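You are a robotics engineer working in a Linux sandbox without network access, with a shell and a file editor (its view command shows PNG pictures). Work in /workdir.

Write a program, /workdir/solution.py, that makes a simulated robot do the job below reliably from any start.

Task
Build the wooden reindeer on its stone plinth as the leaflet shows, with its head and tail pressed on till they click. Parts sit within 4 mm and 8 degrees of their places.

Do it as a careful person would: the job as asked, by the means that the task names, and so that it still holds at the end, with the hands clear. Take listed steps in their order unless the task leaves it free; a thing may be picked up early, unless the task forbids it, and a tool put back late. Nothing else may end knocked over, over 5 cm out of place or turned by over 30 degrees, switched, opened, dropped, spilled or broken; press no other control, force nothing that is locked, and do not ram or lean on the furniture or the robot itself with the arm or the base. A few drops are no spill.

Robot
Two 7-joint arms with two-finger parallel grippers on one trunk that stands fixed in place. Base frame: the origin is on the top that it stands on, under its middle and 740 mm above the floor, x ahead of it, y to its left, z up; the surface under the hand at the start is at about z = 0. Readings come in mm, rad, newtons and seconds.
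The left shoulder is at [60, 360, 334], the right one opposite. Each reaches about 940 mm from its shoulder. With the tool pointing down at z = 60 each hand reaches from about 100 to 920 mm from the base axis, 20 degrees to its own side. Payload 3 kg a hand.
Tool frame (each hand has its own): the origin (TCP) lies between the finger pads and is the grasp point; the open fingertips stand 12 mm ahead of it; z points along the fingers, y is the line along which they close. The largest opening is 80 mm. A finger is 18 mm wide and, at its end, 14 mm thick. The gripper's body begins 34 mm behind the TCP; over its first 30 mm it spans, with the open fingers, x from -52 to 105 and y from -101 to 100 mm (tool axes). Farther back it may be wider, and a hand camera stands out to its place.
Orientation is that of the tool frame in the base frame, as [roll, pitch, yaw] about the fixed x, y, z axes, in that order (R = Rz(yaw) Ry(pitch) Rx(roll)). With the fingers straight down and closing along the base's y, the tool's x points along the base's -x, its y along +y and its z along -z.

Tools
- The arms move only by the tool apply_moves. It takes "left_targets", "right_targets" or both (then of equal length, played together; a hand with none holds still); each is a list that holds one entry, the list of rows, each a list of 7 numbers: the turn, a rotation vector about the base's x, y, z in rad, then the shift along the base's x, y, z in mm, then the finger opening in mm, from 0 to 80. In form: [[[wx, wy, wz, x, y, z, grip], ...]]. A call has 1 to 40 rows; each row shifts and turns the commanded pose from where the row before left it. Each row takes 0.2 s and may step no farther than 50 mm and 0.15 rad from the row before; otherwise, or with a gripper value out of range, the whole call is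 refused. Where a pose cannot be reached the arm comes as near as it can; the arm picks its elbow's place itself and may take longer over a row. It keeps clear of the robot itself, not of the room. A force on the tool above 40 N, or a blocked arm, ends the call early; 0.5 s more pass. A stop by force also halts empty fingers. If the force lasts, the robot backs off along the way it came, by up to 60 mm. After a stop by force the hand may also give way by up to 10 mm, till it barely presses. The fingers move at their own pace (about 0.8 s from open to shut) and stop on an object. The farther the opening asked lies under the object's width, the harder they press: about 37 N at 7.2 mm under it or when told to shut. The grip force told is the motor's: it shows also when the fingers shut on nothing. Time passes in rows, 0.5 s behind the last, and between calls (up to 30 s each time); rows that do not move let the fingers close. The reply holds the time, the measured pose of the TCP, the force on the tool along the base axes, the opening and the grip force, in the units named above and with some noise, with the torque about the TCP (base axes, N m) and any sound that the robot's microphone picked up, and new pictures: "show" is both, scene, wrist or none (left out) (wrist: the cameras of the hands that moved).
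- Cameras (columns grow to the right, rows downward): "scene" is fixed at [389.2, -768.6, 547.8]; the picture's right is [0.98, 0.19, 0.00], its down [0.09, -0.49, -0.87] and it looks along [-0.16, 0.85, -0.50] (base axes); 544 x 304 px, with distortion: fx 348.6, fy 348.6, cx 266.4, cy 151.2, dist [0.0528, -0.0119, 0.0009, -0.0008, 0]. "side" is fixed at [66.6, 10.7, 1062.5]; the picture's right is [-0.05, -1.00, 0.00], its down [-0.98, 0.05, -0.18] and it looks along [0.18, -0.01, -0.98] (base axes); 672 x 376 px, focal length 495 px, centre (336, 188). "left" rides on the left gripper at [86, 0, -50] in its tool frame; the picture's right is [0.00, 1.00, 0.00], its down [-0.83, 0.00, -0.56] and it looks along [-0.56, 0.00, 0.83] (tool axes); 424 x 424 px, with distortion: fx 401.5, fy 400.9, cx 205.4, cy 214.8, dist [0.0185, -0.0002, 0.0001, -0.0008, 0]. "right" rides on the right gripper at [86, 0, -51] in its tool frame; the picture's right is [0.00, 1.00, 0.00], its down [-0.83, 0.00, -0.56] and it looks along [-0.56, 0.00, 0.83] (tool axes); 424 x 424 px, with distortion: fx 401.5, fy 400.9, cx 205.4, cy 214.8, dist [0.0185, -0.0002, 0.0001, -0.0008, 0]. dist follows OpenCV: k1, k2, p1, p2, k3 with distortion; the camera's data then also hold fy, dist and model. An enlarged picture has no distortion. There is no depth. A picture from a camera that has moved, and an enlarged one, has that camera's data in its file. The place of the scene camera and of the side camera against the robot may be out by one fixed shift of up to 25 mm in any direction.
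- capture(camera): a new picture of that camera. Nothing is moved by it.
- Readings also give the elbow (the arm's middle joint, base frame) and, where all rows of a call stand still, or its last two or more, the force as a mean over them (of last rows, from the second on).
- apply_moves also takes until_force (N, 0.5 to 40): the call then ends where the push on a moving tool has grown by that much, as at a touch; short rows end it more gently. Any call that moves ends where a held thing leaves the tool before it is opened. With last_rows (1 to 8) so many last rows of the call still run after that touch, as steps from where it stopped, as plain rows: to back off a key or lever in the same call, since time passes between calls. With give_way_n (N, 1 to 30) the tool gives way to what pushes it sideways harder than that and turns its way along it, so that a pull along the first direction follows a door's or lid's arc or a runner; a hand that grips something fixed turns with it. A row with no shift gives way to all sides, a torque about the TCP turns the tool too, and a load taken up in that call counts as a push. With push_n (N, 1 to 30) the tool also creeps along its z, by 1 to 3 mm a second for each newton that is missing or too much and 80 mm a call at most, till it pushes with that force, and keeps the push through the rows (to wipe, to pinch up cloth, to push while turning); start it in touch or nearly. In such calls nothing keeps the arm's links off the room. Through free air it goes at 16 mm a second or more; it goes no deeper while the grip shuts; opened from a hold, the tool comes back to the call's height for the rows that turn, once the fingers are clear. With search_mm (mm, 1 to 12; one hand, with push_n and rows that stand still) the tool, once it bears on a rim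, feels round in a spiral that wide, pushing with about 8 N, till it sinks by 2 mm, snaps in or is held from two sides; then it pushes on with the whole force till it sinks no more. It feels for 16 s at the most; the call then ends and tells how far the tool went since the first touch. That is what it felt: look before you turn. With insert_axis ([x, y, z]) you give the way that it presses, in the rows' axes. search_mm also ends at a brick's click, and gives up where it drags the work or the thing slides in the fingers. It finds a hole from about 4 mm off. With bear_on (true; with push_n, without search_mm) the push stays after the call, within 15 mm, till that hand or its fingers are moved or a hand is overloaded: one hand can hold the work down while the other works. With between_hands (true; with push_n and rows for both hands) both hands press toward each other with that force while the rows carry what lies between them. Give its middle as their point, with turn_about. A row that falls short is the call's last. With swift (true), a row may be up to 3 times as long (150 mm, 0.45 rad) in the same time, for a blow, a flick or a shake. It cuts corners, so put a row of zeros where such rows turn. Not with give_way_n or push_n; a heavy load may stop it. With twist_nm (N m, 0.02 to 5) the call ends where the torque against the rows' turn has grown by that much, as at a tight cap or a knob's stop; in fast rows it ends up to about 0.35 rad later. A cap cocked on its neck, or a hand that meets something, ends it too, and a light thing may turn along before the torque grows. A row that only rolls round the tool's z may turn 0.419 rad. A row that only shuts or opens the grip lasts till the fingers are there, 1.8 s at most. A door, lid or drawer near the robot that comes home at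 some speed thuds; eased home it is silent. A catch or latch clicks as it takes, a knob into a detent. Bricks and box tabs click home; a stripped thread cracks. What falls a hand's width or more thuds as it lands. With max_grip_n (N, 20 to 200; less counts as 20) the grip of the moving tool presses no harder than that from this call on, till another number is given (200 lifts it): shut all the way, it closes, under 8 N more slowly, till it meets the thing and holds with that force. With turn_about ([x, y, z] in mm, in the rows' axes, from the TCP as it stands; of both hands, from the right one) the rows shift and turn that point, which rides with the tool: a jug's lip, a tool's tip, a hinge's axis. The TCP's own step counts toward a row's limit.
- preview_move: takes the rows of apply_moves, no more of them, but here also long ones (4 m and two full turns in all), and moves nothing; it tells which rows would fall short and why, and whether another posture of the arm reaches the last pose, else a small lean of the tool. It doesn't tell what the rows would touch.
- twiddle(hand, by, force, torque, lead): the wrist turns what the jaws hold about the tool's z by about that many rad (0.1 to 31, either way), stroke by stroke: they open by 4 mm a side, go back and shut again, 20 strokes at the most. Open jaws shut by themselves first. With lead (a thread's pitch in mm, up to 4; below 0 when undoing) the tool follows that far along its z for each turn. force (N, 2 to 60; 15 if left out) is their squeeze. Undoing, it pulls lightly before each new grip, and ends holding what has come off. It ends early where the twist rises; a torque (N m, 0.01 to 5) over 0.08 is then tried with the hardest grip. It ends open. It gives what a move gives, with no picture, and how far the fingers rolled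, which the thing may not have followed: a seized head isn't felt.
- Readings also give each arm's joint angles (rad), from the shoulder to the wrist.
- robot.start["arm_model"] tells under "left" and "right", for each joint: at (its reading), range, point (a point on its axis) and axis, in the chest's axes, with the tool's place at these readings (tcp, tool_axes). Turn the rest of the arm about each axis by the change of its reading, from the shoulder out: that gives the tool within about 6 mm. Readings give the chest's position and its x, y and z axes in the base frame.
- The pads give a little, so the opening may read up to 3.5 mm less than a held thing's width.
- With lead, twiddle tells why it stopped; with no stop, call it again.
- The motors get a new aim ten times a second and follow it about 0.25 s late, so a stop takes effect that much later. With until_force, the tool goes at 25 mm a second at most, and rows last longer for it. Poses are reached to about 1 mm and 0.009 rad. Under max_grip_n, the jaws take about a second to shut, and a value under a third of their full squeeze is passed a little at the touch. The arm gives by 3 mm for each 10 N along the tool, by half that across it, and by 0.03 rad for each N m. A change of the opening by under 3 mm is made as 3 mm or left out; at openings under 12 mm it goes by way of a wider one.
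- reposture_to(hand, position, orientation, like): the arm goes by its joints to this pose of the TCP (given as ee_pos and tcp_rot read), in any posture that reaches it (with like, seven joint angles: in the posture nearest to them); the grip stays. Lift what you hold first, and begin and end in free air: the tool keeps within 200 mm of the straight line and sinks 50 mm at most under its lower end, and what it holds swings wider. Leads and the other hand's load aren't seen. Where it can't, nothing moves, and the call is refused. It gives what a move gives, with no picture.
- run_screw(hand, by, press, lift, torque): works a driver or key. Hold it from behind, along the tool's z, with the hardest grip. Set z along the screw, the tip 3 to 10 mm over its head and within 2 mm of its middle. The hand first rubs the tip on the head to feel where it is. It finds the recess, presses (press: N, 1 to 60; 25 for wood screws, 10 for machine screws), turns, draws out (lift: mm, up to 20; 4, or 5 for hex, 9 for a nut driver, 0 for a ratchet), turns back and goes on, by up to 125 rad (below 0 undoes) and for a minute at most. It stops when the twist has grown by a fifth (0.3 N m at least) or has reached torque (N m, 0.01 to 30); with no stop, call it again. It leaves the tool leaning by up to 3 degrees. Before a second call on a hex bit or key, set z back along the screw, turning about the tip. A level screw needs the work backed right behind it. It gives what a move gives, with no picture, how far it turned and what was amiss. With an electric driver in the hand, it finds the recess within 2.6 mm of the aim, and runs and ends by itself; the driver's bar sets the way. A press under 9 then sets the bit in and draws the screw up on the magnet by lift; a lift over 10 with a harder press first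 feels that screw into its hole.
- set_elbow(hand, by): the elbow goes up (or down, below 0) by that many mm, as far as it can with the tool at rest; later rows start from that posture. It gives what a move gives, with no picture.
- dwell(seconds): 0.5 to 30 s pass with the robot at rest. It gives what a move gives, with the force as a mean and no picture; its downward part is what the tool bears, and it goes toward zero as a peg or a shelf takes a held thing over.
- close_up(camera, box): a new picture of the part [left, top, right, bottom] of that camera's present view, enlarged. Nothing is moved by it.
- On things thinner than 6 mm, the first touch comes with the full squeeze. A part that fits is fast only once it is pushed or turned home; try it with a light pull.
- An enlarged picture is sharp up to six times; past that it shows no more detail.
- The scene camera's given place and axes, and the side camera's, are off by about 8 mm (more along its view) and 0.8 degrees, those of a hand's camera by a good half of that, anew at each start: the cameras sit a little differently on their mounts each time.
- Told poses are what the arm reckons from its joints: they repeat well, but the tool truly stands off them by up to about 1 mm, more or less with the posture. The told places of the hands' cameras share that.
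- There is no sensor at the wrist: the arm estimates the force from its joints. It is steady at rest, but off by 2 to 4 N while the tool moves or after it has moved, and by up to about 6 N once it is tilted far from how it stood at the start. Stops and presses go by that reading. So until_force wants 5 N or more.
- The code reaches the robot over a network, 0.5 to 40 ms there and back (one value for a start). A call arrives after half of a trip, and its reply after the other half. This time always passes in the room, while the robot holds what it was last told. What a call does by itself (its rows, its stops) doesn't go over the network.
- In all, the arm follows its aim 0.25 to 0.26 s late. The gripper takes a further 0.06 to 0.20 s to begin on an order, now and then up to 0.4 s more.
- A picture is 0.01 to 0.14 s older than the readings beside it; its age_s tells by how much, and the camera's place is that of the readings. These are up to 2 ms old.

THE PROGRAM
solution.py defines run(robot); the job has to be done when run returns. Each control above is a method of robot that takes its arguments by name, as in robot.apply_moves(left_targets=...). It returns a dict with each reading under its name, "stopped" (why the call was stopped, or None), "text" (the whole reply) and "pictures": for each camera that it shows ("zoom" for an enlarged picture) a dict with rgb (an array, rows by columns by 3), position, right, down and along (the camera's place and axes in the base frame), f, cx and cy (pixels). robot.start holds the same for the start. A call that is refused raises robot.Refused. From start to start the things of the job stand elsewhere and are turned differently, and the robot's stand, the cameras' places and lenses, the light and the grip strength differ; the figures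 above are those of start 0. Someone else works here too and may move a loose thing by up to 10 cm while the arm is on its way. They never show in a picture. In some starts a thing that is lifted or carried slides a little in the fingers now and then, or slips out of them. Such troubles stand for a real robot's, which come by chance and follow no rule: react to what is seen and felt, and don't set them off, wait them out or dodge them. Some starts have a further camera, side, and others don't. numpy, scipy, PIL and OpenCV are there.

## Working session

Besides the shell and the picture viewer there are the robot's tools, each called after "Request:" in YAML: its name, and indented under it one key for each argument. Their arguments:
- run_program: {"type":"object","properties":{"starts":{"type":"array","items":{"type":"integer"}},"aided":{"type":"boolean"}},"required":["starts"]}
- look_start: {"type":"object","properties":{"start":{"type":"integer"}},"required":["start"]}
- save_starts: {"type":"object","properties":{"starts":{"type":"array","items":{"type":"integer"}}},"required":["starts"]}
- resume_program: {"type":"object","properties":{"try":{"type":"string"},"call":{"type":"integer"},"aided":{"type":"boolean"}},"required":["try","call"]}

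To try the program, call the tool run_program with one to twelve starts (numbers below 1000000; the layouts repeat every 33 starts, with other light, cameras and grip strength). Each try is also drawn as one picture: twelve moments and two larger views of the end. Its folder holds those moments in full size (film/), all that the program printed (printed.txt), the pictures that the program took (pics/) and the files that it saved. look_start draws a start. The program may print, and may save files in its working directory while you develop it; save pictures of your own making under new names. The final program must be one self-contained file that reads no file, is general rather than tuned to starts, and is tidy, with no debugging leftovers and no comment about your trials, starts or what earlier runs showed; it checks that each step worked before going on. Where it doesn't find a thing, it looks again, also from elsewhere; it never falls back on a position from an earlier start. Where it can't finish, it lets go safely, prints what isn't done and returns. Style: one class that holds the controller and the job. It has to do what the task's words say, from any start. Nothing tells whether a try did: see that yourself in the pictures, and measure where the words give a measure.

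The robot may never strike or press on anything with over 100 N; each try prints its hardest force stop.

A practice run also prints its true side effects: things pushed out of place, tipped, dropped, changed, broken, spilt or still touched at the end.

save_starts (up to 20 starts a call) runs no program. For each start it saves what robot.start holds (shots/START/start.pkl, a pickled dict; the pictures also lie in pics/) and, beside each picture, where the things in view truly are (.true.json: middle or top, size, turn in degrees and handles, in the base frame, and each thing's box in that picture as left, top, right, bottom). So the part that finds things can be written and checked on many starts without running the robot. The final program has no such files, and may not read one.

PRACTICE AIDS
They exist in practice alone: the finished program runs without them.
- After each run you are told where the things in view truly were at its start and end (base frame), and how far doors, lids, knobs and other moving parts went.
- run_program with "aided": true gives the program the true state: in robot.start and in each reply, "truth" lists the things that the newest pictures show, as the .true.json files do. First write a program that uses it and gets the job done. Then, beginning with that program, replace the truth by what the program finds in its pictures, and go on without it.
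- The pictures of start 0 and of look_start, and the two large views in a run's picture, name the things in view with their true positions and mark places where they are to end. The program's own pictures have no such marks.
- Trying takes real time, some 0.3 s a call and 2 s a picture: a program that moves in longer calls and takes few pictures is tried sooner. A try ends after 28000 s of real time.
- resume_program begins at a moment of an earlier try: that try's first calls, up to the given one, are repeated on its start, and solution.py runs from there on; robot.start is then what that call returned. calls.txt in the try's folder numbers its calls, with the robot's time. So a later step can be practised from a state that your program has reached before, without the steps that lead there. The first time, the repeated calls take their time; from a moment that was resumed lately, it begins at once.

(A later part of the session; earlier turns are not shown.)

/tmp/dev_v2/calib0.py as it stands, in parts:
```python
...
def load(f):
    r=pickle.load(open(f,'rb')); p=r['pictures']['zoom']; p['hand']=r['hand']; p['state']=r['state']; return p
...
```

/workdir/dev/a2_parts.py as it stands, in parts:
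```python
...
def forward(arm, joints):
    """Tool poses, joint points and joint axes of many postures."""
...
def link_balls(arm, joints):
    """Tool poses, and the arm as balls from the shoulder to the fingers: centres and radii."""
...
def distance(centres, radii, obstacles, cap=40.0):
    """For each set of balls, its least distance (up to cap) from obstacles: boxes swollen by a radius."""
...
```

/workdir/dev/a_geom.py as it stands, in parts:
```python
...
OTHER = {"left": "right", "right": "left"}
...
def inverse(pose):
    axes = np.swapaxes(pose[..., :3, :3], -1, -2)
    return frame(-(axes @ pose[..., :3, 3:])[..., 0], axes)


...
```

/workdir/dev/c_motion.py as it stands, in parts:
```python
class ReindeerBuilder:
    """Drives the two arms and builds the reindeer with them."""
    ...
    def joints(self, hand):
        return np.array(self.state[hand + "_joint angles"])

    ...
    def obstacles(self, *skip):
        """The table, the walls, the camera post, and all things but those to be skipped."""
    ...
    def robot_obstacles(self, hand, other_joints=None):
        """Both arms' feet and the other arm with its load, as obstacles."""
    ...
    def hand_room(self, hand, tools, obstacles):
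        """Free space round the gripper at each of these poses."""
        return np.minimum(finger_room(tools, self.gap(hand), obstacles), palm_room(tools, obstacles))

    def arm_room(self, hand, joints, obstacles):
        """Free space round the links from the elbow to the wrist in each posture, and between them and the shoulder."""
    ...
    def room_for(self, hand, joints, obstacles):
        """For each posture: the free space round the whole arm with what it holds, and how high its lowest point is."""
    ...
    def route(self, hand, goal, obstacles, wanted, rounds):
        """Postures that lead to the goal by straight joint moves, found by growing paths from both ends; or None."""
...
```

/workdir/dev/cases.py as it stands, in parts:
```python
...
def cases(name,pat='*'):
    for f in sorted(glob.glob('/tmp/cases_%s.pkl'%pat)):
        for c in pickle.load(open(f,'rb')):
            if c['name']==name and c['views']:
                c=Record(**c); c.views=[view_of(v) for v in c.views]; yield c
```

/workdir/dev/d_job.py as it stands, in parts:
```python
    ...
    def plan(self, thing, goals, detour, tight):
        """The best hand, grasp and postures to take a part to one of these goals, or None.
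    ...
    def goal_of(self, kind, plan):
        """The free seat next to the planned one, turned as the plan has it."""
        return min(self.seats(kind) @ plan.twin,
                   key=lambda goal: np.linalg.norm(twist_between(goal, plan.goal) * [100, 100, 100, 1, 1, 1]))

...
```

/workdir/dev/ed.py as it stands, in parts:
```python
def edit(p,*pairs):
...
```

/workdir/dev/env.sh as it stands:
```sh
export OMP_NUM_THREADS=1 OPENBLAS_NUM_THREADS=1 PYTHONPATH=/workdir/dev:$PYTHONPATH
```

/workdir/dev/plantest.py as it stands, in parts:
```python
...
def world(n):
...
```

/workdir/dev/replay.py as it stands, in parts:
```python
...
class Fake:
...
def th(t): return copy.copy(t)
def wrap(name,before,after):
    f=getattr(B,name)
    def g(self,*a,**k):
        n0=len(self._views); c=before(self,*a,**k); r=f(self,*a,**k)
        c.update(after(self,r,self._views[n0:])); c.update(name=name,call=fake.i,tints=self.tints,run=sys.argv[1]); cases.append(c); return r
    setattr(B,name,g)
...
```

```bash
cd /workdir/dev; cat dbg.py replay.py sum.py cases.py plantest.py data.py ed.py
```

```text
import time as _time, pickle as _pickle, sys as _sys, traceback as _tb
np.set_printoptions(suppress=True, precision=2, linewidth=200)
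_OUT = []
_DIR = '.'
def _p(*a):
    _OUT.append(' '.join(str(x) for x in a))
class Logged:
    def __init__(s, robot):
        s.r = robot; s.start = robot.start; s.Refused = robot.Refused; s.log = [('start', {}, robot.start)]
    def __getattr__(s, name):
        f = getattr(s.r, name)
        def call(**k):
            try: rep = f(**k)
            except s.Refused as e:
                s.log.append((name, k, str(e))); _p('     REFUSED', name, str(e)[:200]); raise
            s.log.append((name, k, rep))
            if rep.get('stopped') and 'as much as was asked' not in rep['stopped']: _p('     STOP', len(s.log) - 1, name, rep['stopped'][:300])
            if name == 'preview_move' and 'short' in rep['text']: _p('     PREVIEW', rep['text'][:300])
            extra = [x for x in rep if x not in ('stopped', 'text', 'time_s', 'pictures', 'truth') and not x.startswith(('left', 'right', 'chest', 'stopped in', 'head pan'))]
            if name in ('apply_moves', 'reposture_to', 'dwell') and extra: _p('     NOTE', len(s.log) - 1, [(x, rep[x]) for x in extra])
            return rep
        return call
def _pose(p):
    return '%s yaw %.1f tilt %.1f' % (p[:3, 3].round(1), np.degrees(np.arctan2(p[1, 0], p[0, 0])), angle(p[:3, 2], Z))
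def _draw(views, things, name):
    ims = []
    views = [copy.copy(v) for v in views]; things = [copy.copy(t) for t in things]
    if views and len(things) > 1: fit(views, [], (3, 2, 1.2, .7), [copy.copy(t) for t in things])
    for view in views:
        im = np.ascontiguousarray(view.rgb[..., ::-1])
        for t in things:
            for u in outline(view, t.model, t.pose, [(o.model, o.pose, -.2) for o in things if o is not t]).pixels:
                cv2.circle(im, tuple(np.round(u * 16).astype(int)), 5, (255, 255, 0), -1, cv2.LINE_AA, 4)
        ims.append(im)
    if ims: cv2.imwrite(_DIR + '/' + name + '.jpg', np.hstack(ims))
_LAST = {}
def _keep(name):
    f = globals()[name]
    def g(*a, **k):
        _LAST[name] = f(*a, **k); return _LAST[name]
    globals()[name] = g
for _n in ('identify', 'best_fit', 'fitted'): _keep(_n)
def _wrap(name, after):
    f = getattr(ReindeerBuilder, name, None)
    if f is None: return
    def g(self, *a, **k):
        t0 = _time.process_time(); n0 = len(self._views)
        r = f(self, *a, **k)
        text = after(self, r, self._views[n0:], *a, **k)
        if text is not None: _p('%d %s:' % (len(self.robot.log) - 1, name), text, '(%.0fs)' % (_time.process_time() - t0) if _time.process_time() - t0 > 3 else '')
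        return r
    setattr(ReindeerBuilder, name, g)
ReindeerBuilder._views = []
_wrap('snap', lambda s, r, v, *a, **k: s._views.append(r))
_wrap('calibrate', lambda s, r, v, p: '%s %s agree %s mounts %s' % (r, _pose(p.pose), np.array([agreement([w], p) for w in v]), [twist_between(np.eye(4), m) * [57.3, 57.3, 57.3, 1, 1, 1] for m in s.mounts.values()]))
_loose = lambda s, r, v, *a, **k: '%s\n' % (_pose(s.built[0].pose)) + '\n'.join('      %s %s tilt %.0f sc %.2f' % (t.kind, middle(t).round(), angle(t.pose[:3, 2], Z), getattr(t, 'score', 0)) for t in s.loose)
_wrap('survey', _loose); _wrap('search', _loose)
def _insp(s, r, v, t, *a):
    _draw(v[-2:], [t], 'd%03d_inspect_%s' % (len(s.robot.log) - 1, t.kind))
    return '%s %s %s mid %s %s agree [%.2f]' % (r, v[0].hand if v else '', t.kind, middle(t).round(1), _pose(t.pose), getattr(_LAST.get('identify'), 'score', 0))
_wrap('inspect', _insp)
_wrap('best_plan', lambda s, r, v, t, *a, **k: 'None' if r is None else '%s%s cost %.1f w %s hold %s slant %.0f %.0f goal %s q %s %s' % ('' if r.final else 'DETOUR ', r.hand, r.cost, r.width, r.hold[:3, 3].round(1), angle((r.start @ r.hold)[:3, 2], -Z), angle((r.goal @ r.hold)[:3, 2], -Z), _pose(r.goal), r.pick_joints[1], r.place_joints[1]))
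def _pick(s, r, v, t, plan):
    if not r: _draw(v, [t], 'd%03d_pick_%s' % (len(s.robot.log) - 1, t.kind))
    return '%s gap %s force %s shift %s agree %s' % (r, s.gap(plan.hand), s.force(plan.hand), twist_between(plan.start, t.pose, t.model.centre)[3:], '[%.2f]' % _LAST['fitted'].match)
_wrap('pick', _pick)
def _meas(s, r, v, hand, views, slack):
    t = s.held(hand); _draw(views, [t] + s.built, 'd%03d_measure_%s' % (len(s.robot.log) - 1, t.kind))
    plan = s._plan; g = s.goal_of(t.kind, plan); tip = carry(inverse(plan.twin), np.mean(PARTS[t.kind].tips, 0))
    d = twist_between(plan.hold, inverse(s.load[hand].grip)) * [57.3, 57.3, 57.3, 1, 1, 1]
    return '%s agree [%.2f] n %d inhand %s off %s' % (bool(r), _LAST['best_fit'].match, len(views), d.round(1), (twist_between(g, t.pose, tip) * [57.3, 57.3, 57.3, 1, 1, 1]).round(1))
_wrap('measure', _meas)
def _off(s, hand):
    t = s.held(hand); plan = s._plan; tip = carry(inverse(plan.twin), np.mean(PARTS[t.kind].tips, 0))
    return (twist_between(s.goal_of(t.kind, plan), t.pose, tip) * [57.3, 57.3, 57.3, 1, 1, 1]).round(1)
_wrap('align', lambda s, r, v, hand, plan, h: 'h %s off %s' % (h, _off(s, hand)) if h < 2 else None)
_wrap('lower', lambda s, r, v, hand, *a: '%s %s F %s gap %s off %s' % (r, np.round(a, 1), s.force(hand), s.gap(hand), _off(s, hand) if s.load[hand] and s._plan and s._plan.final else '') if a[0] > 2 else None)
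_wrap('watch', lambda s, r, v, hand, plan, *e: None if r else 'FAILED')
_wrap('look', lambda s, r, v, *a, **k: None if r else 'FAILED')
_wrap('route', lambda s, r, v, hand, q, o, w, n: None if w[1] else 'LOW %s %s' % (hand, 'FAILED' if r is None else len(r)))
_wrap('travel', lambda s, r, v, hand, q, *a: None if r else 'FAILED %s %s' % (hand, q))
_wrap('park', lambda s, r, v, hand: None if r else 'FAILED ' + hand)
def _ss(s, r, v, cam):
    if not r: _draw(v, s.built, 'd%03d_moved' % (len(s.robot.log) - 1))
    return None if r else 'FALSE %s' % _pose(s.built[0].pose)
_wrap('stands_still', _ss)
_wrap('press', lambda s, r, v, hand, l: 'clicked %s %s' % (s.clicked, _off(s, hand) if s.load[hand] else ''))
_wrap('blocker', lambda s, r, v, *a: str(r and r.kind))
_wrap('thumb', lambda s, r, v, *a: 'THUMB')
_wrap('drag', lambda s, r, v, *a: 'DRAG')
_wrap('touch', lambda s, r, v, *a: '%s %s' % (r, _pose(s.tool(r)) if r else ''))
_wrap('put_away', lambda s, r, v, *a: 'PUT AWAY')
_wrap('lay_down', lambda s, r, v, *a: 'laid at %s' % middle(s.loose[-1]).round())
_wrap('carry_over', lambda s, r, v, *a: None if r else 'FAILED')
_wrap('line_up', lambda s, r, v, *a: None if r else 'FAILED')
_wrap('slide_home', lambda s, r, v, *a: None if r else 'FAILED')
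def _seen(s, r, v, kind, seat):
    _draw(v, s.built + ([r] if r else []), 'd%03d_seat_%s' % (len(s.robot.log) - 1, kind))
    return '%s agree [%.2f] n %d off %s' % ('NONE' if r is None else 'seen', _LAST['best_fit'].match, len(v), (twist_between(seat, _LAST['best_fit'].pose) * [57.3, 57.3, 57.3, 1, 1, 1]).round(1))
_wrap('seen_on_seat', _seen)
_pk = ReindeerBuilder.pick
def _pick2(self, thing, plan):
    self._plan = plan; return _pk(self, thing, plan)
ReindeerBuilder.pick = _pick2
def _fp(s, r, v, kind):
    if not r: return '%s FALSE' % kind
    t = s.built[-1]
    par = next(b for b in s.built if b.kind == PARTS[kind].parent)
    return 'DONE %s mid %s rel %s t=%.0f\n' % (kind, middle(t).round(1), _pose(inverse(par.pose) @ t.pose), s.state['time_s'])
_wrap('fit_part', _fp)
SABOTAGE = 0.0
_rp = ReindeerBuilder.reposture
def _rp2(self, hand, joints, pose=None):
    if SABOTAGE and self.load[hand] and self.holding(hand) and self.load[hand].thing.kind not in self.__dict__.setdefault('_dropped', []) \
            and _RNG.random() < SABOTAGE:
        self._dropped.append(self.load[hand].thing.kind)
        _rp(self, hand, self.joints(hand) + _RNG.random() * (joints - self.joints(hand)))
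        if self.holding(hand):
            _p('     SABOTAGE', self.load[hand].thing.kind, middle(self.held(hand)).round())
            self.jaws(hand, self.gap(hand) + 8); self.robot.dwell(seconds=1.0); self.jaws(hand, 0)
        self.state = dict(self.state, stopped='the held thing left the tool')
        return False
    return _rp(self, hand, joints, pose)
ReindeerBuilder.reposture = _rp2
def run(robot):
    global _RNG
    _RNG = np.random.default_rng(int(robot.start['pictures']['left']['rgb'].sum()))
    robot = Logged(robot); t0 = _time.time()
    try:
        b = ReindeerBuilder(robot)
        try: b.build()
        finally: b.withdraw()
    except Exception:
        _p(_tb.format_exc()[-1500:]); print('ENDED BY', _tb.format_exc()[-200:])
    finally:
        _p('real %.0f cpu %.0f' % (_time.time() - t0, _time.process_time()))
        open(_DIR + '/trace.txt', 'w').write('\n'.join(_OUT))
        if _DIR == '.': _pickle.dump(robot.log, open('log.pkl', 'wb'))
"""Replays a run's log through its own solution and dumps the fitting cases."""
import sys,pickle,importlib.util,copy,os
d='/workdir/runs/'+sys.argv[1]
spec=importlib.util.spec_from_file_location('sol',d+'/solution.py'); S=importlib.util.module_from_spec(spec); sys.modules['sol']=S; spec.loader.exec_module(S)
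log=pickle.load(open(d+'/log.pkl','rb'))
class Ref(Exception): pass
class Fake:
    Refused=Ref
    def __init__(s): s.start=log[0][2]; s.i=0
    def __getattr__(s,name):
        def call(**k):
            s.i+=1; n,kk,rep=log[s.i]
            assert n==name,(s.i,n,name)
            if isinstance(rep,str): raise Ref(rep)
            return rep
        return call
os.makedirs('/tmp/rp',exist_ok=True); S._DIR='/tmp/rp'
cases=[]; B=S.ReindeerBuilder
def slim(v): return dict(rgb=v.rgb,told=v.told,pose=v.pose,f=v.f,centre=v.centre,hand=v.hand,blinds=list(v.blinds))
def th(t): return copy.copy(t)
def wrap(name,before,after):
    f=getattr(B,name)
    def g(self,*a,**k):
        n0=len(self._views); c=before(self,*a,**k); r=f(self,*a,**k)
        c.update(after(self,r,self._views[n0:])); c.update(name=name,call=fake.i,tints=self.tints,run=sys.argv[1]); cases.append(c); return r
    setattr(B,name,g)
snap=B.snap
def snap2(self,*a,**k):
    v=snap(self,*a,**k); v.first=v.pose; return v
B.snap=snap2
def fresh(v): return dict(slim(v),pose=v.first)
wrap('measure',lambda s,hand,views,slack:dict(views=[fresh(v) for v in views],thing=th(s.held(hand)),built=[th(b) for b in s.built],hand=hand,tool=s.tool(hand),slack=slack),lambda s,r,v:dict(result=r))
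wrap('seen_on_seat',lambda s,kind,plan:dict(kind=kind,seat=s.goal_of(kind,plan)@S.inverse(plan.twin),built=[th(b) for b in s.built]),lambda s,r,v:dict(result=r is not None,views=[fresh(w) for w in v]))
wrap('inspect',lambda s,t,*a:dict(thing=th(t),others=[th(b) for b in s.built+s.loose if b is not t]),lambda s,r,v:dict(result=r,views=[fresh(w) for w in v[:2]]))
wrap('reach_for',lambda s,t,plan:dict(thing=S.make_thing(t.kind,plan.start),others=[th(b) for b in s.built+s.loose if b is not t]),lambda s,r,v:dict(result=r,views=[fresh(w) for w in v[:1]]))
fake=Fake(); S.run(fake)
print(sys.argv[1],len(cases),fake.i,len(log)-1,S._OUT[-2][-200:])
pickle.dump(cases,open('/tmp/cases_%s.pkl'%sys.argv[1],'wb'))
import sys,re,glob
for pat in sys.argv[1:]:
  for d in sorted(glob.glob('/workdir/runs/'+pat+'*')):
    print('==',d.split('/')[-1]); skip=False
    for l in open(d+'/trace.txt').read().split('\n'):
        m=re.match(r'(\d+) (\w+): (.*)',l)
        if not m:
            if re.search('SABOT|STOP|REFUSED|PREVIEW|Error|real|thud|crack',l): print(l.strip()[:150].replace('; the commanded pose is now the measured one',''))
            continue
        n,k,t=m.groups(); nums=lambda key:[float(x) for x in re.search(key+r' \[([^\]]*)\]',t).group(1).split()]
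        show=False
        if k=='calibrate': show=t.startswith('False') or min(nums('agree'))<.55
        elif k=='inspect': show=t.startswith('False') or min(nums('agree') or [0])<.58
        elif k=='best_plan': show=t.startswith(('None','DETOUR')) or float(re.search(r'cost (\S+)',t).group(1))>6; t=t.split(' goal')[0]
        elif k=='pick': show=t.startswith('False') or min(nums('agree'))<.5 or max(map(abs,nums('shift')))>3
        elif k=='measure':
            h=nums('inhand'); show=t.startswith('False') or min(nums('agree'))<.63 or (max(map(abs,h[3:]))>4 or max(map(abs,h[:3]))>7) and not skip
            skip=skip or show; t=re.sub(r' base \[[^\]]*\]','',t)
        elif k=='align': show=max(map(abs,nums('off')[3:5]))>.6
        elif k=='lower': show=False
        elif k=='press': show='True' not in t
        elif k=='seen_on_seat': show=t.startswith('NONE') or min(nums('agree'))<.63 or max(map(abs,nums('off')[3:]))>1.3 or max(map(abs,nums('off')[:2]))>4.5
        elif k=='fit_part': show='FALSE' in t; skip=False
        elif k=='survey': show=False
        else: show=True
        if show: print(n,k,re.sub(r'\s+',' ',t)[:170])
import sys,pickle,glob,time; sys.path.insert(0,'/workdir'); sys.path.insert(0,'/workdir/dev')
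from data import *
def view_of(v):
    p=v['told']; w=make_view(dict(rgb=v['rgb'],right=p[:3,0],down=p[:3,1],along=p[:3,2],position=p[:3,3],f=v['f'],cx=v['centre'][0],cy=v['centre'][1]),v['hand'])
    w.pose=v['pose']; w.blinds=v['blinds']; return w
def cases(name,pat='*'):
    for f in sorted(glob.glob('/tmp/cases_%s.pkl'%pat)):
        for c in pickle.load(open(f,'rb')):
            if c['name']==name and c['views']:
                c=Record(**c); c.views=[view_of(v) for v in c.views]; yield c
import sys,time; sys.path.insert(0,'/workdir/dev')
from data import *
def world(n):
    st=pickle.load(open(f'/workdir/shots/{n}/start.pkl','rb'))
    b=ReindeerBuilder(Record(start=st)); b.robot.log=[]
    st=dict(st)
    for h in HANDS: st[h+'_joint angles']=PARKED
    b.state=st
    for t in truth(n).values():
        m=MODELS[t['kind']]; R=turn(Z,t['yaw'])@turn(Y,t['tilt']); c=np.array(t['centre'])
        if t['kind']=='board': c[2]=9
        th=make_thing(t['kind'],frame(c-R@m.centre,R))
        if t['tilt']>20: th.pose[2,3]-=carry(th.pose,m.corners)[:,2].min()
        {'board':b.boards,'plinth':b.built}.get(t['kind'],b.loose).append(th)
    ls=[t for f in glob.glob(f'/workdir/shots/{n}/pics/*.true.json') for t in json.load(open(f))['things'] if 'leaflet' in t['name']][0]
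    b.sheet=make_thing('sheet',frame([ls['centre'][0]-96,ls['centre'][1],0]))
    left=564 if ls['centre'][1]<260 else 610 if ls['centre'][1]<300 else 664 if ls['centre'][1]<400 else 762
    b.bounds=Record(far=660 if n==29 else 718,left=left,right=left-1200)
    return b
if __name__=='__main__':
  for n in map(int,sys.argv[1:]):
    b=world(n); s=''; t0=time.time()
    for kind in ORDER:
        thing=min((t for t in b.loose if t.kind==kind),key=lambda t:t.pose[2,2])
        for _ in range(3):
            r=b.best_plan(thing)
            if r is None or r.cost>4 or not r.final or _: s+=' %s:'%kind[:2]+('NONE' if r is None else '%s%.1f(%.0f,%.0f)%s'%(r.hand[0].upper(),r.cost,angle((r.start@r.hold)[:3,2],-Z),angle((r.goal@r.hold)[:3,2],-Z),'' if r.final else '->%s'%r.goal[:2,3].round()))+('' if r is None or r.margin==6 else 'TIGHT')
            if r is None or r.final: break
            thing.pose=r.goal
        b.loose=[t for t in b.loose if t is not thing]; b.built.append(make_thing(kind,r.goal@inverse(r.twin) if r and r.final else b.seats(kind)[0]))
    print(n,s,'%.0fs'%(time.time()-t0),flush=True)
import pickle,glob,json,sys,re
sys.path.insert(0,'/workdir')
from solution import *
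import solution as S
np.set_printoptions(suppress=True,precision=2,linewidth=200)
NAMES={'stone plinth':'plinth','leg pair':'leg','reindeer body':'body','red collar':'collar','antler':'antler','reindeer head':'head','white tail':'tail','second reindeer parts board':'board','first reindeer parts board':'board'}
def truth(n):
    th={}
    for f in glob.glob(f'/workdir/shots/{n%33}/pics/*.true.json'):
        for t in json.load(open(f))['things']:
            if t['name'] in NAMES: th[(t['name'],tuple(t['centre']))]=dict(t,kind=NAMES[t['name']])
    return th
def surveys():
    for d in sorted(glob.glob('/workdir/runs/009_start*')+glob.glob('/workdir/runs/010_start*')):
        n=int(d.split('start')[1]); vs=[]
        for v in pickle.load(open(d+'/views.pkl','rb')):
            p=v['told']
            w=make_view(dict(rgb=v['rgb'],right=p[:3,0],down=p[:3,1],along=p[:3,2],position=p[:3,3],f=v['f'],cx=v['centre'][0],cy=v['centre'][1]),v['hand'])
            w.blinds=[(hand_shape(g,m>1.5),t,m) for g,t,m in v['blinds']]; vs.append(w)
        th=truth(n)
        for c in pickle.load(open(d+'/log.pkl','rb')):
            if isinstance(c[2],dict) and 'truth' in c[2]:
                for t in c[2]['truth']:
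                    if t['name'] in NAMES: th[(t['name'],tuple(t['centre']))]=dict(t,kind=NAMES[t['name']])
        yield n,d,vs,list(th.values())
def draw(view,things,s=1.0,col=(255,255,0)):
    im=cv2.resize(view.rgb[...,::-1],None,fx=s,fy=s,interpolation=cv2.INTER_CUBIC)
    for t in things:
        l=outline(view,t.model,t.pose,[(o.model,o.pose,-.2) for o in things if o is not t])
        for u in l.pixels: cv2.circle(im,tuple(np.round(((u+.5)*s-.5)*16).astype(int)),6,col,-1,cv2.LINE_AA,4)
    return im
def save(ims,cols,out='/tmp/m.png'):
    ims=list(ims); ims+=[np.zeros_like(ims[0])]*(-len(ims)%cols)
    cv2.imwrite(out,np.vstack([np.hstack(ims[k:k+cols]) for k in range(0,len(ims),cols)]))
def calibrated():
    cal={c[0]:c for c in pickle.load(open('/tmp/cal.pkl','rb'))}
    for n,d,vs,th in surveys():
        c=cal[n]
        for v,p in zip(vs,c[1]): v.pose=p
        yield n,vs,th,c[2],make_thing('plinth',c[3]),[make_thing('board',b) for b in c[4]],Record(**c[5])
def edit(p,*pairs):
    p='/workdir/dev/'+p; s=open(p).read()
    for a,b in pairs:
        if isinstance(a,tuple):
            assert s.count(a[0])==1,(p,a,s.count(a[0])); i=s.index(a[0]); j=s.index(a[1],i) if a[1] else len(s); s=s[:i]+b+s[j:]
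        else:
            assert s.count(a)==1,(p,a,s.count(a)); s=s.replace(a,b)
    open(p,'w').write(s)
```

```bash
cd /workdir; . dev/env.sh; cp -r dev /tmp/dev_v3; python3 - <<'E'
from ed import edit
edit('replay.py',("wrap('seen_on_seat',lambda s,kind,plan:dict(kind=kind,seat=s.goal_of(kind,plan)@S.inverse(plan.twin),","wrap('seen_on_seat',lambda s,kind,seat:dict(kind=kind,seat=seat,"),
("fake=Fake()","""def world(s): return dict(state={k:v for k,v in s.state.items() if k!='pictures'},arms=s.arms,load={h:copy.copy(l) for h,l in s.load.items()},built=[th(b) for b in s.built],loose=[th(b) for b in s.loose],boards=s.boards,bounds=s.bounds,sheet=s.sheet,mounts=s.mounts,misses=list(s.misses),aim=dict(s.aim),told_mount=s.told_mount,opening=dict(s.opening),decoys=list(s.decoys))
wrap('travel',lambda s,hand,q,*a:dict(world=world(s),hand=hand,goal=q,views=None),lambda s,r,v:dict(result=r))
wrap('best_plan',lambda s,t:dict(world=world(s),index=[o is t for o in s.loose].index(True),views=None),lambda s,r,v:dict(result=r))
fake=Fake()"""))
edit('cases.py',("if c['name']==name and c['views']:","if c['name']==name and c['views']!=[]:"),("for v in c.views]; yield c","for v in c.views or ()]; yield c"))
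open('dev/cases.py','a').write('''
def builder(c):
    b=ReindeerBuilder.__new__(ReindeerBuilder); b.__dict__.update(c.world); b.random=np.random.default_rng(0); b.robot=Record(log=[]); return b
''')
E
ls runs; (for r in 015_start101 015_start102; do timeout 560 python3 dev/replay.py $r; done) > /tmp/r1.txt 2>&1 & (for r in 015_start114 015_start117; do timeout 560 python3 dev/replay.py $r; done) > /tmp/r2.txt 2>&1; wait; cat /tmp/r1.txt /tmp/r2.txt
```

```text
002_start1
004_start0
005_start0
006_start0
007_start0
008_start0
008_start29
009_start34
009_start35
009_start36
009_start37
009_start38
009_start41
009_start43
009_start46
009_start48
009_start51
009_start52
009_start53
010_start10
010_start12
010_start24
010_start26
010_start28
010_start30
010_start31
010_start7
011_start2
012_start26
013_start67
013_start68
013_start69
013_start77
014_start0
015_start101
015_start102
015_start114
015_start117
Still running in the background as job /tmp/bash_jobs.1000/6d60fb1e8e06 (pid 4669).
```

```bash
cd /workdir; cat /tmp/r1.txt /tmp/r2.txt; ls -la /tmp/cases_*; ps aux | grep replay | head; cat /tmp/bash_jobs.1000/6d60fb1e8e06/rc
```

```text
ENDED BY  b.build()
         ~~~~~~~^^
  File "/workdir/runs/015_start101/solution.py", line 1876, in build
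    raise RuntimeError(f"the {kind} could not be fitted")
RuntimeError: the head could not be fitted

015_start101 222 547 547  b.build()
         ~~~~~~~^^
  File "/workdir/runs/015_start101/solution.py", line 1876, in build
    raise RuntimeError(f"the {kind} could not be fitted")
RuntimeError: the head could not be fitted

015_start102 186 571 571 567 fit_part: DONE tail mid [432.2 -76.3 140.9] rel [-47.5   0.1  40.3] yaw 5.1 tilt 0.5 t=858
 (11s)
015_start114 192 609 609 603 route: LOW left 5 
ENDED BY ", line 1420, in seats
    first, second = (carry(thing.pose, [0, 0, 84]) for thing in self.built if thing.kind == "leg")
    ^^^^^^^^^^^^^
ValueError: not enough values to unpack (expected 2, got 0)

015_start117 55 112 112 ", line 1420, in seats
    first, second = (carry(thing.pose, [0, 0, 84]) for thing in self.built if thing.kind == "leg")
    ^^^^^^^^^^^^^
ValueError: not enough values to unpack (expected 2, got 0)

-rw-r--r-- 1 agent agent 71301264 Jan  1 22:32 /tmp/cases_013_start67.pkl
-rw-r--r-- 1 agent agent 84744348 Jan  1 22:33 /tmp/cases_013_start68.pkl
-rw-r--r-- 1 agent agent 80484756 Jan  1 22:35 /tmp/cases_013_start69.pkl
-rw-r--r-- 1 agent agent 50284370 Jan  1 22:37 /tmp/cases_013_start77.pkl
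-rw-r--r-- 1 agent agent 69653632 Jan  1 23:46 /tmp/cases_015_start101.pkl
-rw-r--r-- 1 agent agent 78165357 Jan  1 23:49 /tmp/cases_015_start102.pkl
-rw-r--r-- 1 agent agent 87352020 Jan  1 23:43 /tmp/cases_015_start114.pkl
-rw-r--r-- 1 agent agent 11341610 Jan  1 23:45 /tmp/cases_015_start117.pkl
agent     4819  0.0  0.0   4320  2700 ?        S    00:09   0:00 grep replay
0
```

```bash
cd /workdir; . dev/env.sh; cat > /tmp/t1.py <<'E'
from cases import *
for c in cases('travel','015*'):
    if c.result: continue
    b=builder(c); h=c.hand
    o1,o2=b.obstacles(),b.robot_obstacles(h)
    ends=np.array([b.joints(h),c.goal])
    t=forward(b.arms[h],ends)[0]
    print(c.run,c.call,h,'load',bool(b.load[h]),ends[0],'->',ends[1],t[:,:3,3].round(),'room',b.room_for(h,ends,o1).round().ravel(),b.room_for(h,ends,o2)[:,0].round(),'other',b.joints(OTHER[h]))
E
python3 /tmp/t1.py; grep -c . runs/015_start114/trace.txt; python3 -c "
import pickle
s=pickle.load(open('/workdir/shots/0/start.pkl','rb'));print(s['arm_model']['left']['range'])"
```

```text
015_start101 92 left load False [-0.01 -0.6   0.    2.1   0.01  1.4  -0.  ] -> [ 0.92 -0.2   0.45  2.73 -0.64  0.65  1.29] [[462. 360. 570.]
 [186. -16. 187.]] room [ 40. 268.   5. 156.] [40. 22.] other [ 0.58  0.44  0.27  2.06 -0.16  1.45 -3.11]
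015_start101 101 left load False [ 0.31 -0.04  0.11  2.88  1.62  0.76 -2.26] -> [ 0.92 -0.2   0.45  2.73 -0.64  0.65  1.28] [[326. 155. 111.]
 [187. -15. 187.]] room [ 23.  73.   6. 156.] [40. 30.] other [ 0.58  0.52  0.27  2.04 -0.17  1.41 -3.09]
015_start101 101 left load False [ 0.31 -0.04  0.11  2.88  1.62  0.76 -2.26] -> [ 0.83  0.4   0.52  2.39 -1.46  1.   -3.19] [[326. 155. 111.]
 [259. -75.  84.]] room [23. 73. 26. 46.] [40. 15.] other [ 0.58  0.52  0.27  2.04 -0.17  1.41 -3.09]
015_start101 101 left load False [ 0.31 -0.04  0.11  2.88  1.62  0.76 -2.26] -> [ 1.    0.45  0.41  2.34 -1.5   1.13 -2.23] [[326. 155. 111.]
 [259. -85.  79.]] room [23. 73. 17. 23.] [40. 26.] other [ 0.58  0.52  0.27  2.04 -0.17  1.41 -3.09]
015_start101 101 left load False [ 0.31 -0.04  0.11  2.88  1.62  0.76 -2.26] -> [ 0.78  0.56  0.66  2.23 -1.34  1.39  0.51] [[326. 155. 111.]
 [268. -77.  94.]] room [23. 73. 23. 44.] [40. 23.] other [ 0.58  0.52  0.27  2.04 -0.17  1.41 -3.09]
015_start101 101 left load False [ 0.31 -0.04  0.11  2.88  1.62  0.76 -2.26] -> [ 1.25  0.57  0.17  2.08 -1.11  1.22 -2.29] [[ 326.  155.  111.]
 [ 273. -114.   79.]] room [23. 73. 17. 23.] [40.  7.] other [ 0.58  0.52  0.27  2.04 -0.17  1.41 -3.09]
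015_start101 101 left load False [ 0.31 -0.04  0.11  2.88  1.62  0.76 -2.26] -> [ 1.63 -0.59 -0.38  2.91 -1.22  0.41 -3.12] [[326. 155. 111.]
 [150. -21. 274.]] room [ 23.  73.   4. 230.] [40. 40.] other [ 0.58  0.52  0.27  2.04 -0.17  1.41 -3.09]
015_start101 322 right load False [ 0.47  0.47  0.26  1.54  0.1   1.75 -3.36] -> [-0.94  0.53  1.13  2.19  0.54  1.29 -3.52] [[ 463.   20.  281.]
 [ 487. -154.  235.]] room [ 40. 248.  33. 171.] [40. 15.] other [ 1.02  0.86  0.27  1.35 -0.68  2.23 -0.36]
015_start101 337 left load False [ 1.12  1.09  0.24  1.03 -0.7   2.31 -0.41] -> [ 0.  -0.6  0.   2.1  0.   1.4  0. ] [[ 338. -115.  156.]
 [ 462.  360.  571.]] room [ 24. 108.  40. 268.] [14. 40.] other [-0.27  0.63  0.97  1.78 -0.02  1.65 -2.92]
015_start102 172 right load True [ 0.66  0.62  0.36  1.84 -0.32  0.74 -1.01] -> [ 0.68 -0.05  0.04  2.61  0.    0.58  0.77] [[411. 179. 105.]
 [387. -74. 172.]] room [ 40.  80.  37. 147.] [40. 40.] other [-0.01 -0.6   0.01  2.1   0.01  1.4  -0.01]
015_start102 193 right load True [ 0.84  0.8   0.24  1.5  -0.22  0.87 -0.72] -> [ 0.53 -0.05  0.19  2.61  0.02  0.58  0.76] [[426. 251. 104.]
 [387. -74. 172.]] room [ 33.  79.  37. 147.] [40. 40.] other [ 0.01 -0.6  -0.01  2.1  -0.01  1.4   0.  ]
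015_start102 515 right load True [-0.52  0.32  0.84  2.62 -0.53  0.4  -3.41] -> [ 0.08  0.4  -0.01  2.3   0.01  0.44  0.06] [[ 434. -179.   76.]
 [ 584. -324.   74.]] room [14. 56. 40. 57.] [40. 40.] other [ 0.01 -0.6  -0.    2.1  -0.    1.4   0.  ]
015_start114 89 right load False [ 0.94  0.21  0.3   2.69 -1.55  1.09 -3.43] -> [ 0.  -0.6  0.   2.1  0.   1.4  0. ] [[ 301.  -67.   98.]
 [ 462. -360.  571.]] room [ 20.  28.  40. 268.] [40. 40.] other [ 0.87  0.81 -0.05  1.43  0.3   1.5  -3.37]
015_start114 432 right load False [-0.18  0.61  0.14  2.26  1.09  1.88  0.99] -> [ 1.64 -0.51  0.65  2.82 -0.42  1.59  1.27] [[ 409. -169.  167.]
 [  36. -149.  267.]] room [ 24.  56.  19. 203.] [40. 40.] other [ 0.73  0.18  0.35  2.17 -0.27  1.03 -0.55]
015_start114 432 right load False [-0.18  0.61  0.14  2.26  1.09  1.88  0.99] -> [ 0.79 -0.56  1.64  2.71 -0.34  1.63  0.66] [[ 409. -169.  167.]
 [  28. -146.  238.]] room [ 24.  56.   8. 140.] [40. 40.] other [ 0.73  0.18  0.35  2.17 -0.27  1.03 -0.55]
015_start114 538 right load False [-0.1   0.23 -0.06  2.66  1.3   1.75  0.9 ] -> [ 1.   -1.41  1.1   2.81  0.11  1.57  0.22] [[ 375. -196.  207.]
 [  55. -150.  341.]] room [ 40. 122.  12. 268.] [40. 23.] other [ 0.66  0.07  0.37  2.19 -0.02  0.89 -0.77]
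015_start114 538 right load False [-0.1   0.23 -0.06  2.66  1.3   1.75  0.9 ] -> [ 1.94 -1.18  0.16  2.92 -0.44  1.65  1.43] [[ 375. -196.  207.]
 [  70. -169.  359.]] room [ 40. 122.  40. 268.] [40. 40.] other [ 0.66  0.07  0.37  2.19 -0.02  0.89 -0.77]
015_start114 538 right load False [-0.1   0.23 -0.06  2.66  1.3   1.75  0.9 ] -> [ 1.6  -0.13  0.65  2.91 -0.92  1.81  0.33] [[ 375. -196.  207.]
 [ 117. -138.  256.]] room [ 40. 122.   9. 171.] [40. 33.] other [ 0.66  0.07  0.37  2.19 -0.02  0.89 -0.77]
015_start114 541 right load False [-0.1   0.23 -0.06  2.66  1.3   1.75  0.9 ] -> [ 1.29 -1.23  0.31  2.77 -0.16  1.55  0.8 ] [[ 375. -196.  207.]
 [ 107. -156.  415.]] room [ 40. 122.  37. 268.] [40. 40.] other [ 0.66  0.07  0.37  2.19 -0.02  0.89 -0.77]
015_start117 56 left load False [0.29 0.11 0.38 2.68 0.33 1.35 0.55] -> [ 1.69  0.02  0.74  2.83 -0.31  1.28  0.82] [[184. 176. 130.]
 [-28. 217. 119.]] room [40. 95. 29. 68.] [40. 38.] other [-0.02 -0.6   0.01  2.1   0.01  1.4  -0.01]
015_start117 56 left load False [0.29 0.11 0.38 2.68 0.33 1.35 0.55] -> [ 1.55 -0.17  1.03  2.78 -0.08  1.43  0.69] [[184. 176. 130.]
 [-66. 231. 163.]] room [ 40.  95.  40. 113.] [40. 40.] other [-0.02 -0.6   0.01  2.1   0.01  1.4  -0.01]
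015_start117 72 right load True [ 0.99  0.51  0.43  2.26 -0.95  0.23  0.83] -> [-0.24  0.46 -0.04  2.16  0.45  0.65 -2.22] [[  86.  202.   77.]
 [ 590. -487.   76.]] room [ 5. 59. 13. 58.] [-4. 40.] other [-0.  -0.6  0.   2.1  0.   1.4 -0. ]
158
[[-2.86234, 2.86234], [-1.72788, 1.72788], [-2.86234, 2.86234], [0.10472, 3.03687], [-2.86234, 2.86234], [-0.57596, 3.12414], [-3.64774, 2.07694]]
```

```bash
cd /workdir; . dev/env.sh; cat > /tmp/t2.py <<'E'
from cases import *
import pickle
cs=[c for c in cases('travel','015*')]
pickle.dump([Record(run=c.run,call=c.call,hand=c.hand,goal=c.goal,world=c.world,result=c.result) for c in cs],open('/tmp/travels.pkl','wb'))
for c in cs:
    if c.result: continue
    b=builder(c); h=c.hand
    if b.load[h]: continue
    o1,o2=b.obstacles(),b.robot_obstacles(h)
    q=np.linspace(b.joints(h),c.goal,12)
    t,ce,ra=link_balls(b.arms[h],q)
    print(c.run,c.call,h)
    print('   self',b.arm_room(h,q,[]).round(),'\n   scene',np.minimum(b.hand_room(h,t,o1),distance(ce[:,5:-10],ra[5:-10]+6,o1)).round(),'\n   robot',np.minimum(b.hand_room(h,t,o2),distance(ce[:,5:-10],ra[5:-10]+6,o2)).round())
    t0=time.time(); r=[b.route(h,c.goal,o1+o2,(14,0),7) for _ in range(3)]; print('   ',[x and len(x) for x in r],round(time.time()-t0,1))
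E
python3 /tmp/t2.py
```

```text
015_start101 92 left
   self [40. 40. 40. 40. 40. 40. 40. 40. 40. 40. 40. 40.] 
   scene [40. 40. 40. 40. 40. 40. 40. 40. 40. 40. 29.  5.] 
   robot [ 40.  40.  40.  40.  40. -10. -49. -70. -79. -45. -10.  22.]
    [None, None, None] 4.9
015_start101 101 left
   self [40. 40. 40. 40. 40. 40. 40. 40. 40. 40. 40. 40.] 
   scene [23. 35. 30. 38. 40. 40. 40. 40. 40. 37. 20.  6.] 
   robot [ 40.   5. -22. -32. -34. -68. -74. -45. -28.   3.  12.  30.]
    [None, 5, 7] 6.1
015_start101 101 left
   self [40. 40. 40. 40. 40. 40. 40. 40. 40. 40. 40. 40.] 
   scene [23. 24. 17. 11.  1.  8. 20. 37. 34. 40. 35. 26.] 
   robot [  40.   -5.  -45.  -64.  -62. -113.  -70.  -94.  -76.  -41.  -20.   15.]
    [None, None, None] 11.4
015_start101 101 left
   self [40. 40. 40. 40. 40. 40. 40. 40. 40. 40. 40. 40.] 
   scene [23. 27. 21. 24. 23. 16. 13. 27. 22. 20. 19. 17.] 
   robot [  40.   -8.  -49.  -67.  -72. -101.  -72.  -90.  -52.  -53.  -41.   26.]
    [None, None, None] 11.5
015_start101 101 left
   self [40. 40. 40. 40. 40. 40. 40. 40. 40. 40. 40. 40.] 
   scene [23. 20.  4. -2.  9. 25. 33. 40. 40. 37. 37. 23.] 
   robot [ 40. -10. -55. -78. -70. -83. -81. -88. -49. -45. -38.  23.]
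    [None, None, None] 9.4
015_start101 101 left
   self [40. 40. 40. 40. 40. 40. 40. 40. 40. 40. 40. 40.] 
   scene [23. 28. 25. 38. 40. 40. 40. 33. 26. 22. 13. 17.] 
   robot [  40.  -10.  -58.  -90.  -80. -100. -101.  -97.  -62.  -45.  -30.    7.]
    [None, None, None] 10.4
015_start101 101 left
   self [40. 40. 40. 40. 40. 40. 40. 40. 40. 40. 40. 40.] 
   scene [23. 22. 20. 17. 24. 40. 40. 40. 36. 24. 13.  4.] 
   robot [ 40.  10.  -7. -15. -61. -54. -39. -30. -37. -24.  19.  40.]
    [None, None, None] 6.9
015_start101 322 right
   self [40. 40. 40. 40. 40. 40. 40. 40. 40. 40. 40. 40.] 
   scene [ 40.  28.  14.   2.  -6. -10. -11.  -8.  -2.   7.  19.  33.] 
   robot [40. 40. 40. 40. 40. 39. 32. 25. 20. 16. 14. 15.]
    [3, 4, 4] 1.2
015_start101 337 left
   self [39. 40. 40. 40. 40. 40. 40. 40. 40. 40. 40. 40.] 
   scene [24. 21. 40. 40. 40. 40. 40. 40. 40. 40. 40. 40.] 
   robot [ 14.  -4. -74. -99. -96. -89. -26.  33.  40.  40.  40.  40.]
    [None, None, None] 6.7
015_start114 89 right
   self [40. 40. 40. 40. 40. 40. 40. 40. 40. 40. 40. 40.] 
   scene [20. 20. 39. 40. 40. 40. 40. 40. 40. 40. 40. 40.] 
   robot [  40.   21.  -28.  -73.  -83. -110.  -65.  -11.   40.   40.   40.   40.]
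    [None, None, None] 8.6
015_start114 432 right
   self [40. 40. 40. 40. 40. 40. 40. 40. 40. 40. 40. 40.] 
   scene [ 24. -29. -29. -22.  10.  39.  20. -42. -46. -69. -43.  19.] 
   robot [ 40. -24. -46. -88. -99. -99. -82. -66.  -4.  40.  40.  40.]
    [None, None, None] 7.0
015_start114 432 right
   self [40. 40. 40. 40. 40. 40. 40. 40. 40. 40. 40. 40.] 
   scene [ 24. -20.  -8.  12.  40.  40.   0. -72. -72. -83. -55.   8.] 
   robot [  40.  -29.  -57.  -94. -114.  -75.  -88.  -30.   40.   40.   40.   40.]
    [None, None, None] 6.3
015_start114 538 right
   self [40. 40. 40. 40. 40. 40. 40. 40. 40. 40. 35. 23.] 
   scene [ 40.  31.  13.  10.  40.  40.  40. -17. -16. -41. -19.  12.] 
   robot [  40.  -10.  -54.  -72.  -89.  -93. -123.  -39.   26.   40.   40.   40.]
    [None, None, None] 6.5
015_start114 538 right
   self [40. 40. 40. 40. 40. 40. 40. 40. 40. 40. 40. 40.] 
   scene [40. 37. -3. 15. 40. 40. 40. 31. 18. -2. 34. 40.] 
   robot [ 40.  -9. -50. -67. -89. -93. -97. -50.  10.  40.  40.  40.]
    [None, None, None] 7.3
015_start114 538 right
   self [40. 40. 40. 40. 40. 40. 40. 37. 35. 40. 40. 40.] 
   scene [ 40.  31.   9.  17. -23. -19.  40.  -1. -22. -29. -22.   9.] 
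   robot [ 40.   5. -19. -82. -97. -63. -58. -27. -11. -10.   3.  33.]
    [None, None, None] 7.5
015_start114 541 right
   self [40. 40. 40. 40. 40. 40. 40. 40. 40. 40. 40. 40.] 
   scene [40. 36. 17. 13. 29. 40. 40. 40. 40. 40. 28. 37.] 
   robot [  40.    4.  -36.  -54.  -81.  -84. -103.  -96.  -52.    3.   24.   40.]
    [None, None, None] 6.8
015_start117 56 left
   self [40. 40. 40. 40. 40. 40. 40. 40. 40. 40. 40. 40.] 
   scene [ 40.  40.  36.  13.   0. -38. -40. -71. -66. -32.   2.  29.] 
   robot [40. 40. 40. 40. 40. 40. 40. 40. 40. 40. 40. 38.]
    [None, None, None] 4.5
015_start117 56 left
   self [40. 40. 40. 40. 40. 40. 40. 40. 40. 40. 40. 40.] 
   scene [ 40.  40.  28.  18. -16. -52. -65. -70. -69. -30.  21.  40.] 
   robot [40. 40. 40. 40. 40. 40. 40. 40. 40. 40. 40. 40.]
    [None, None, None] 4.2
```

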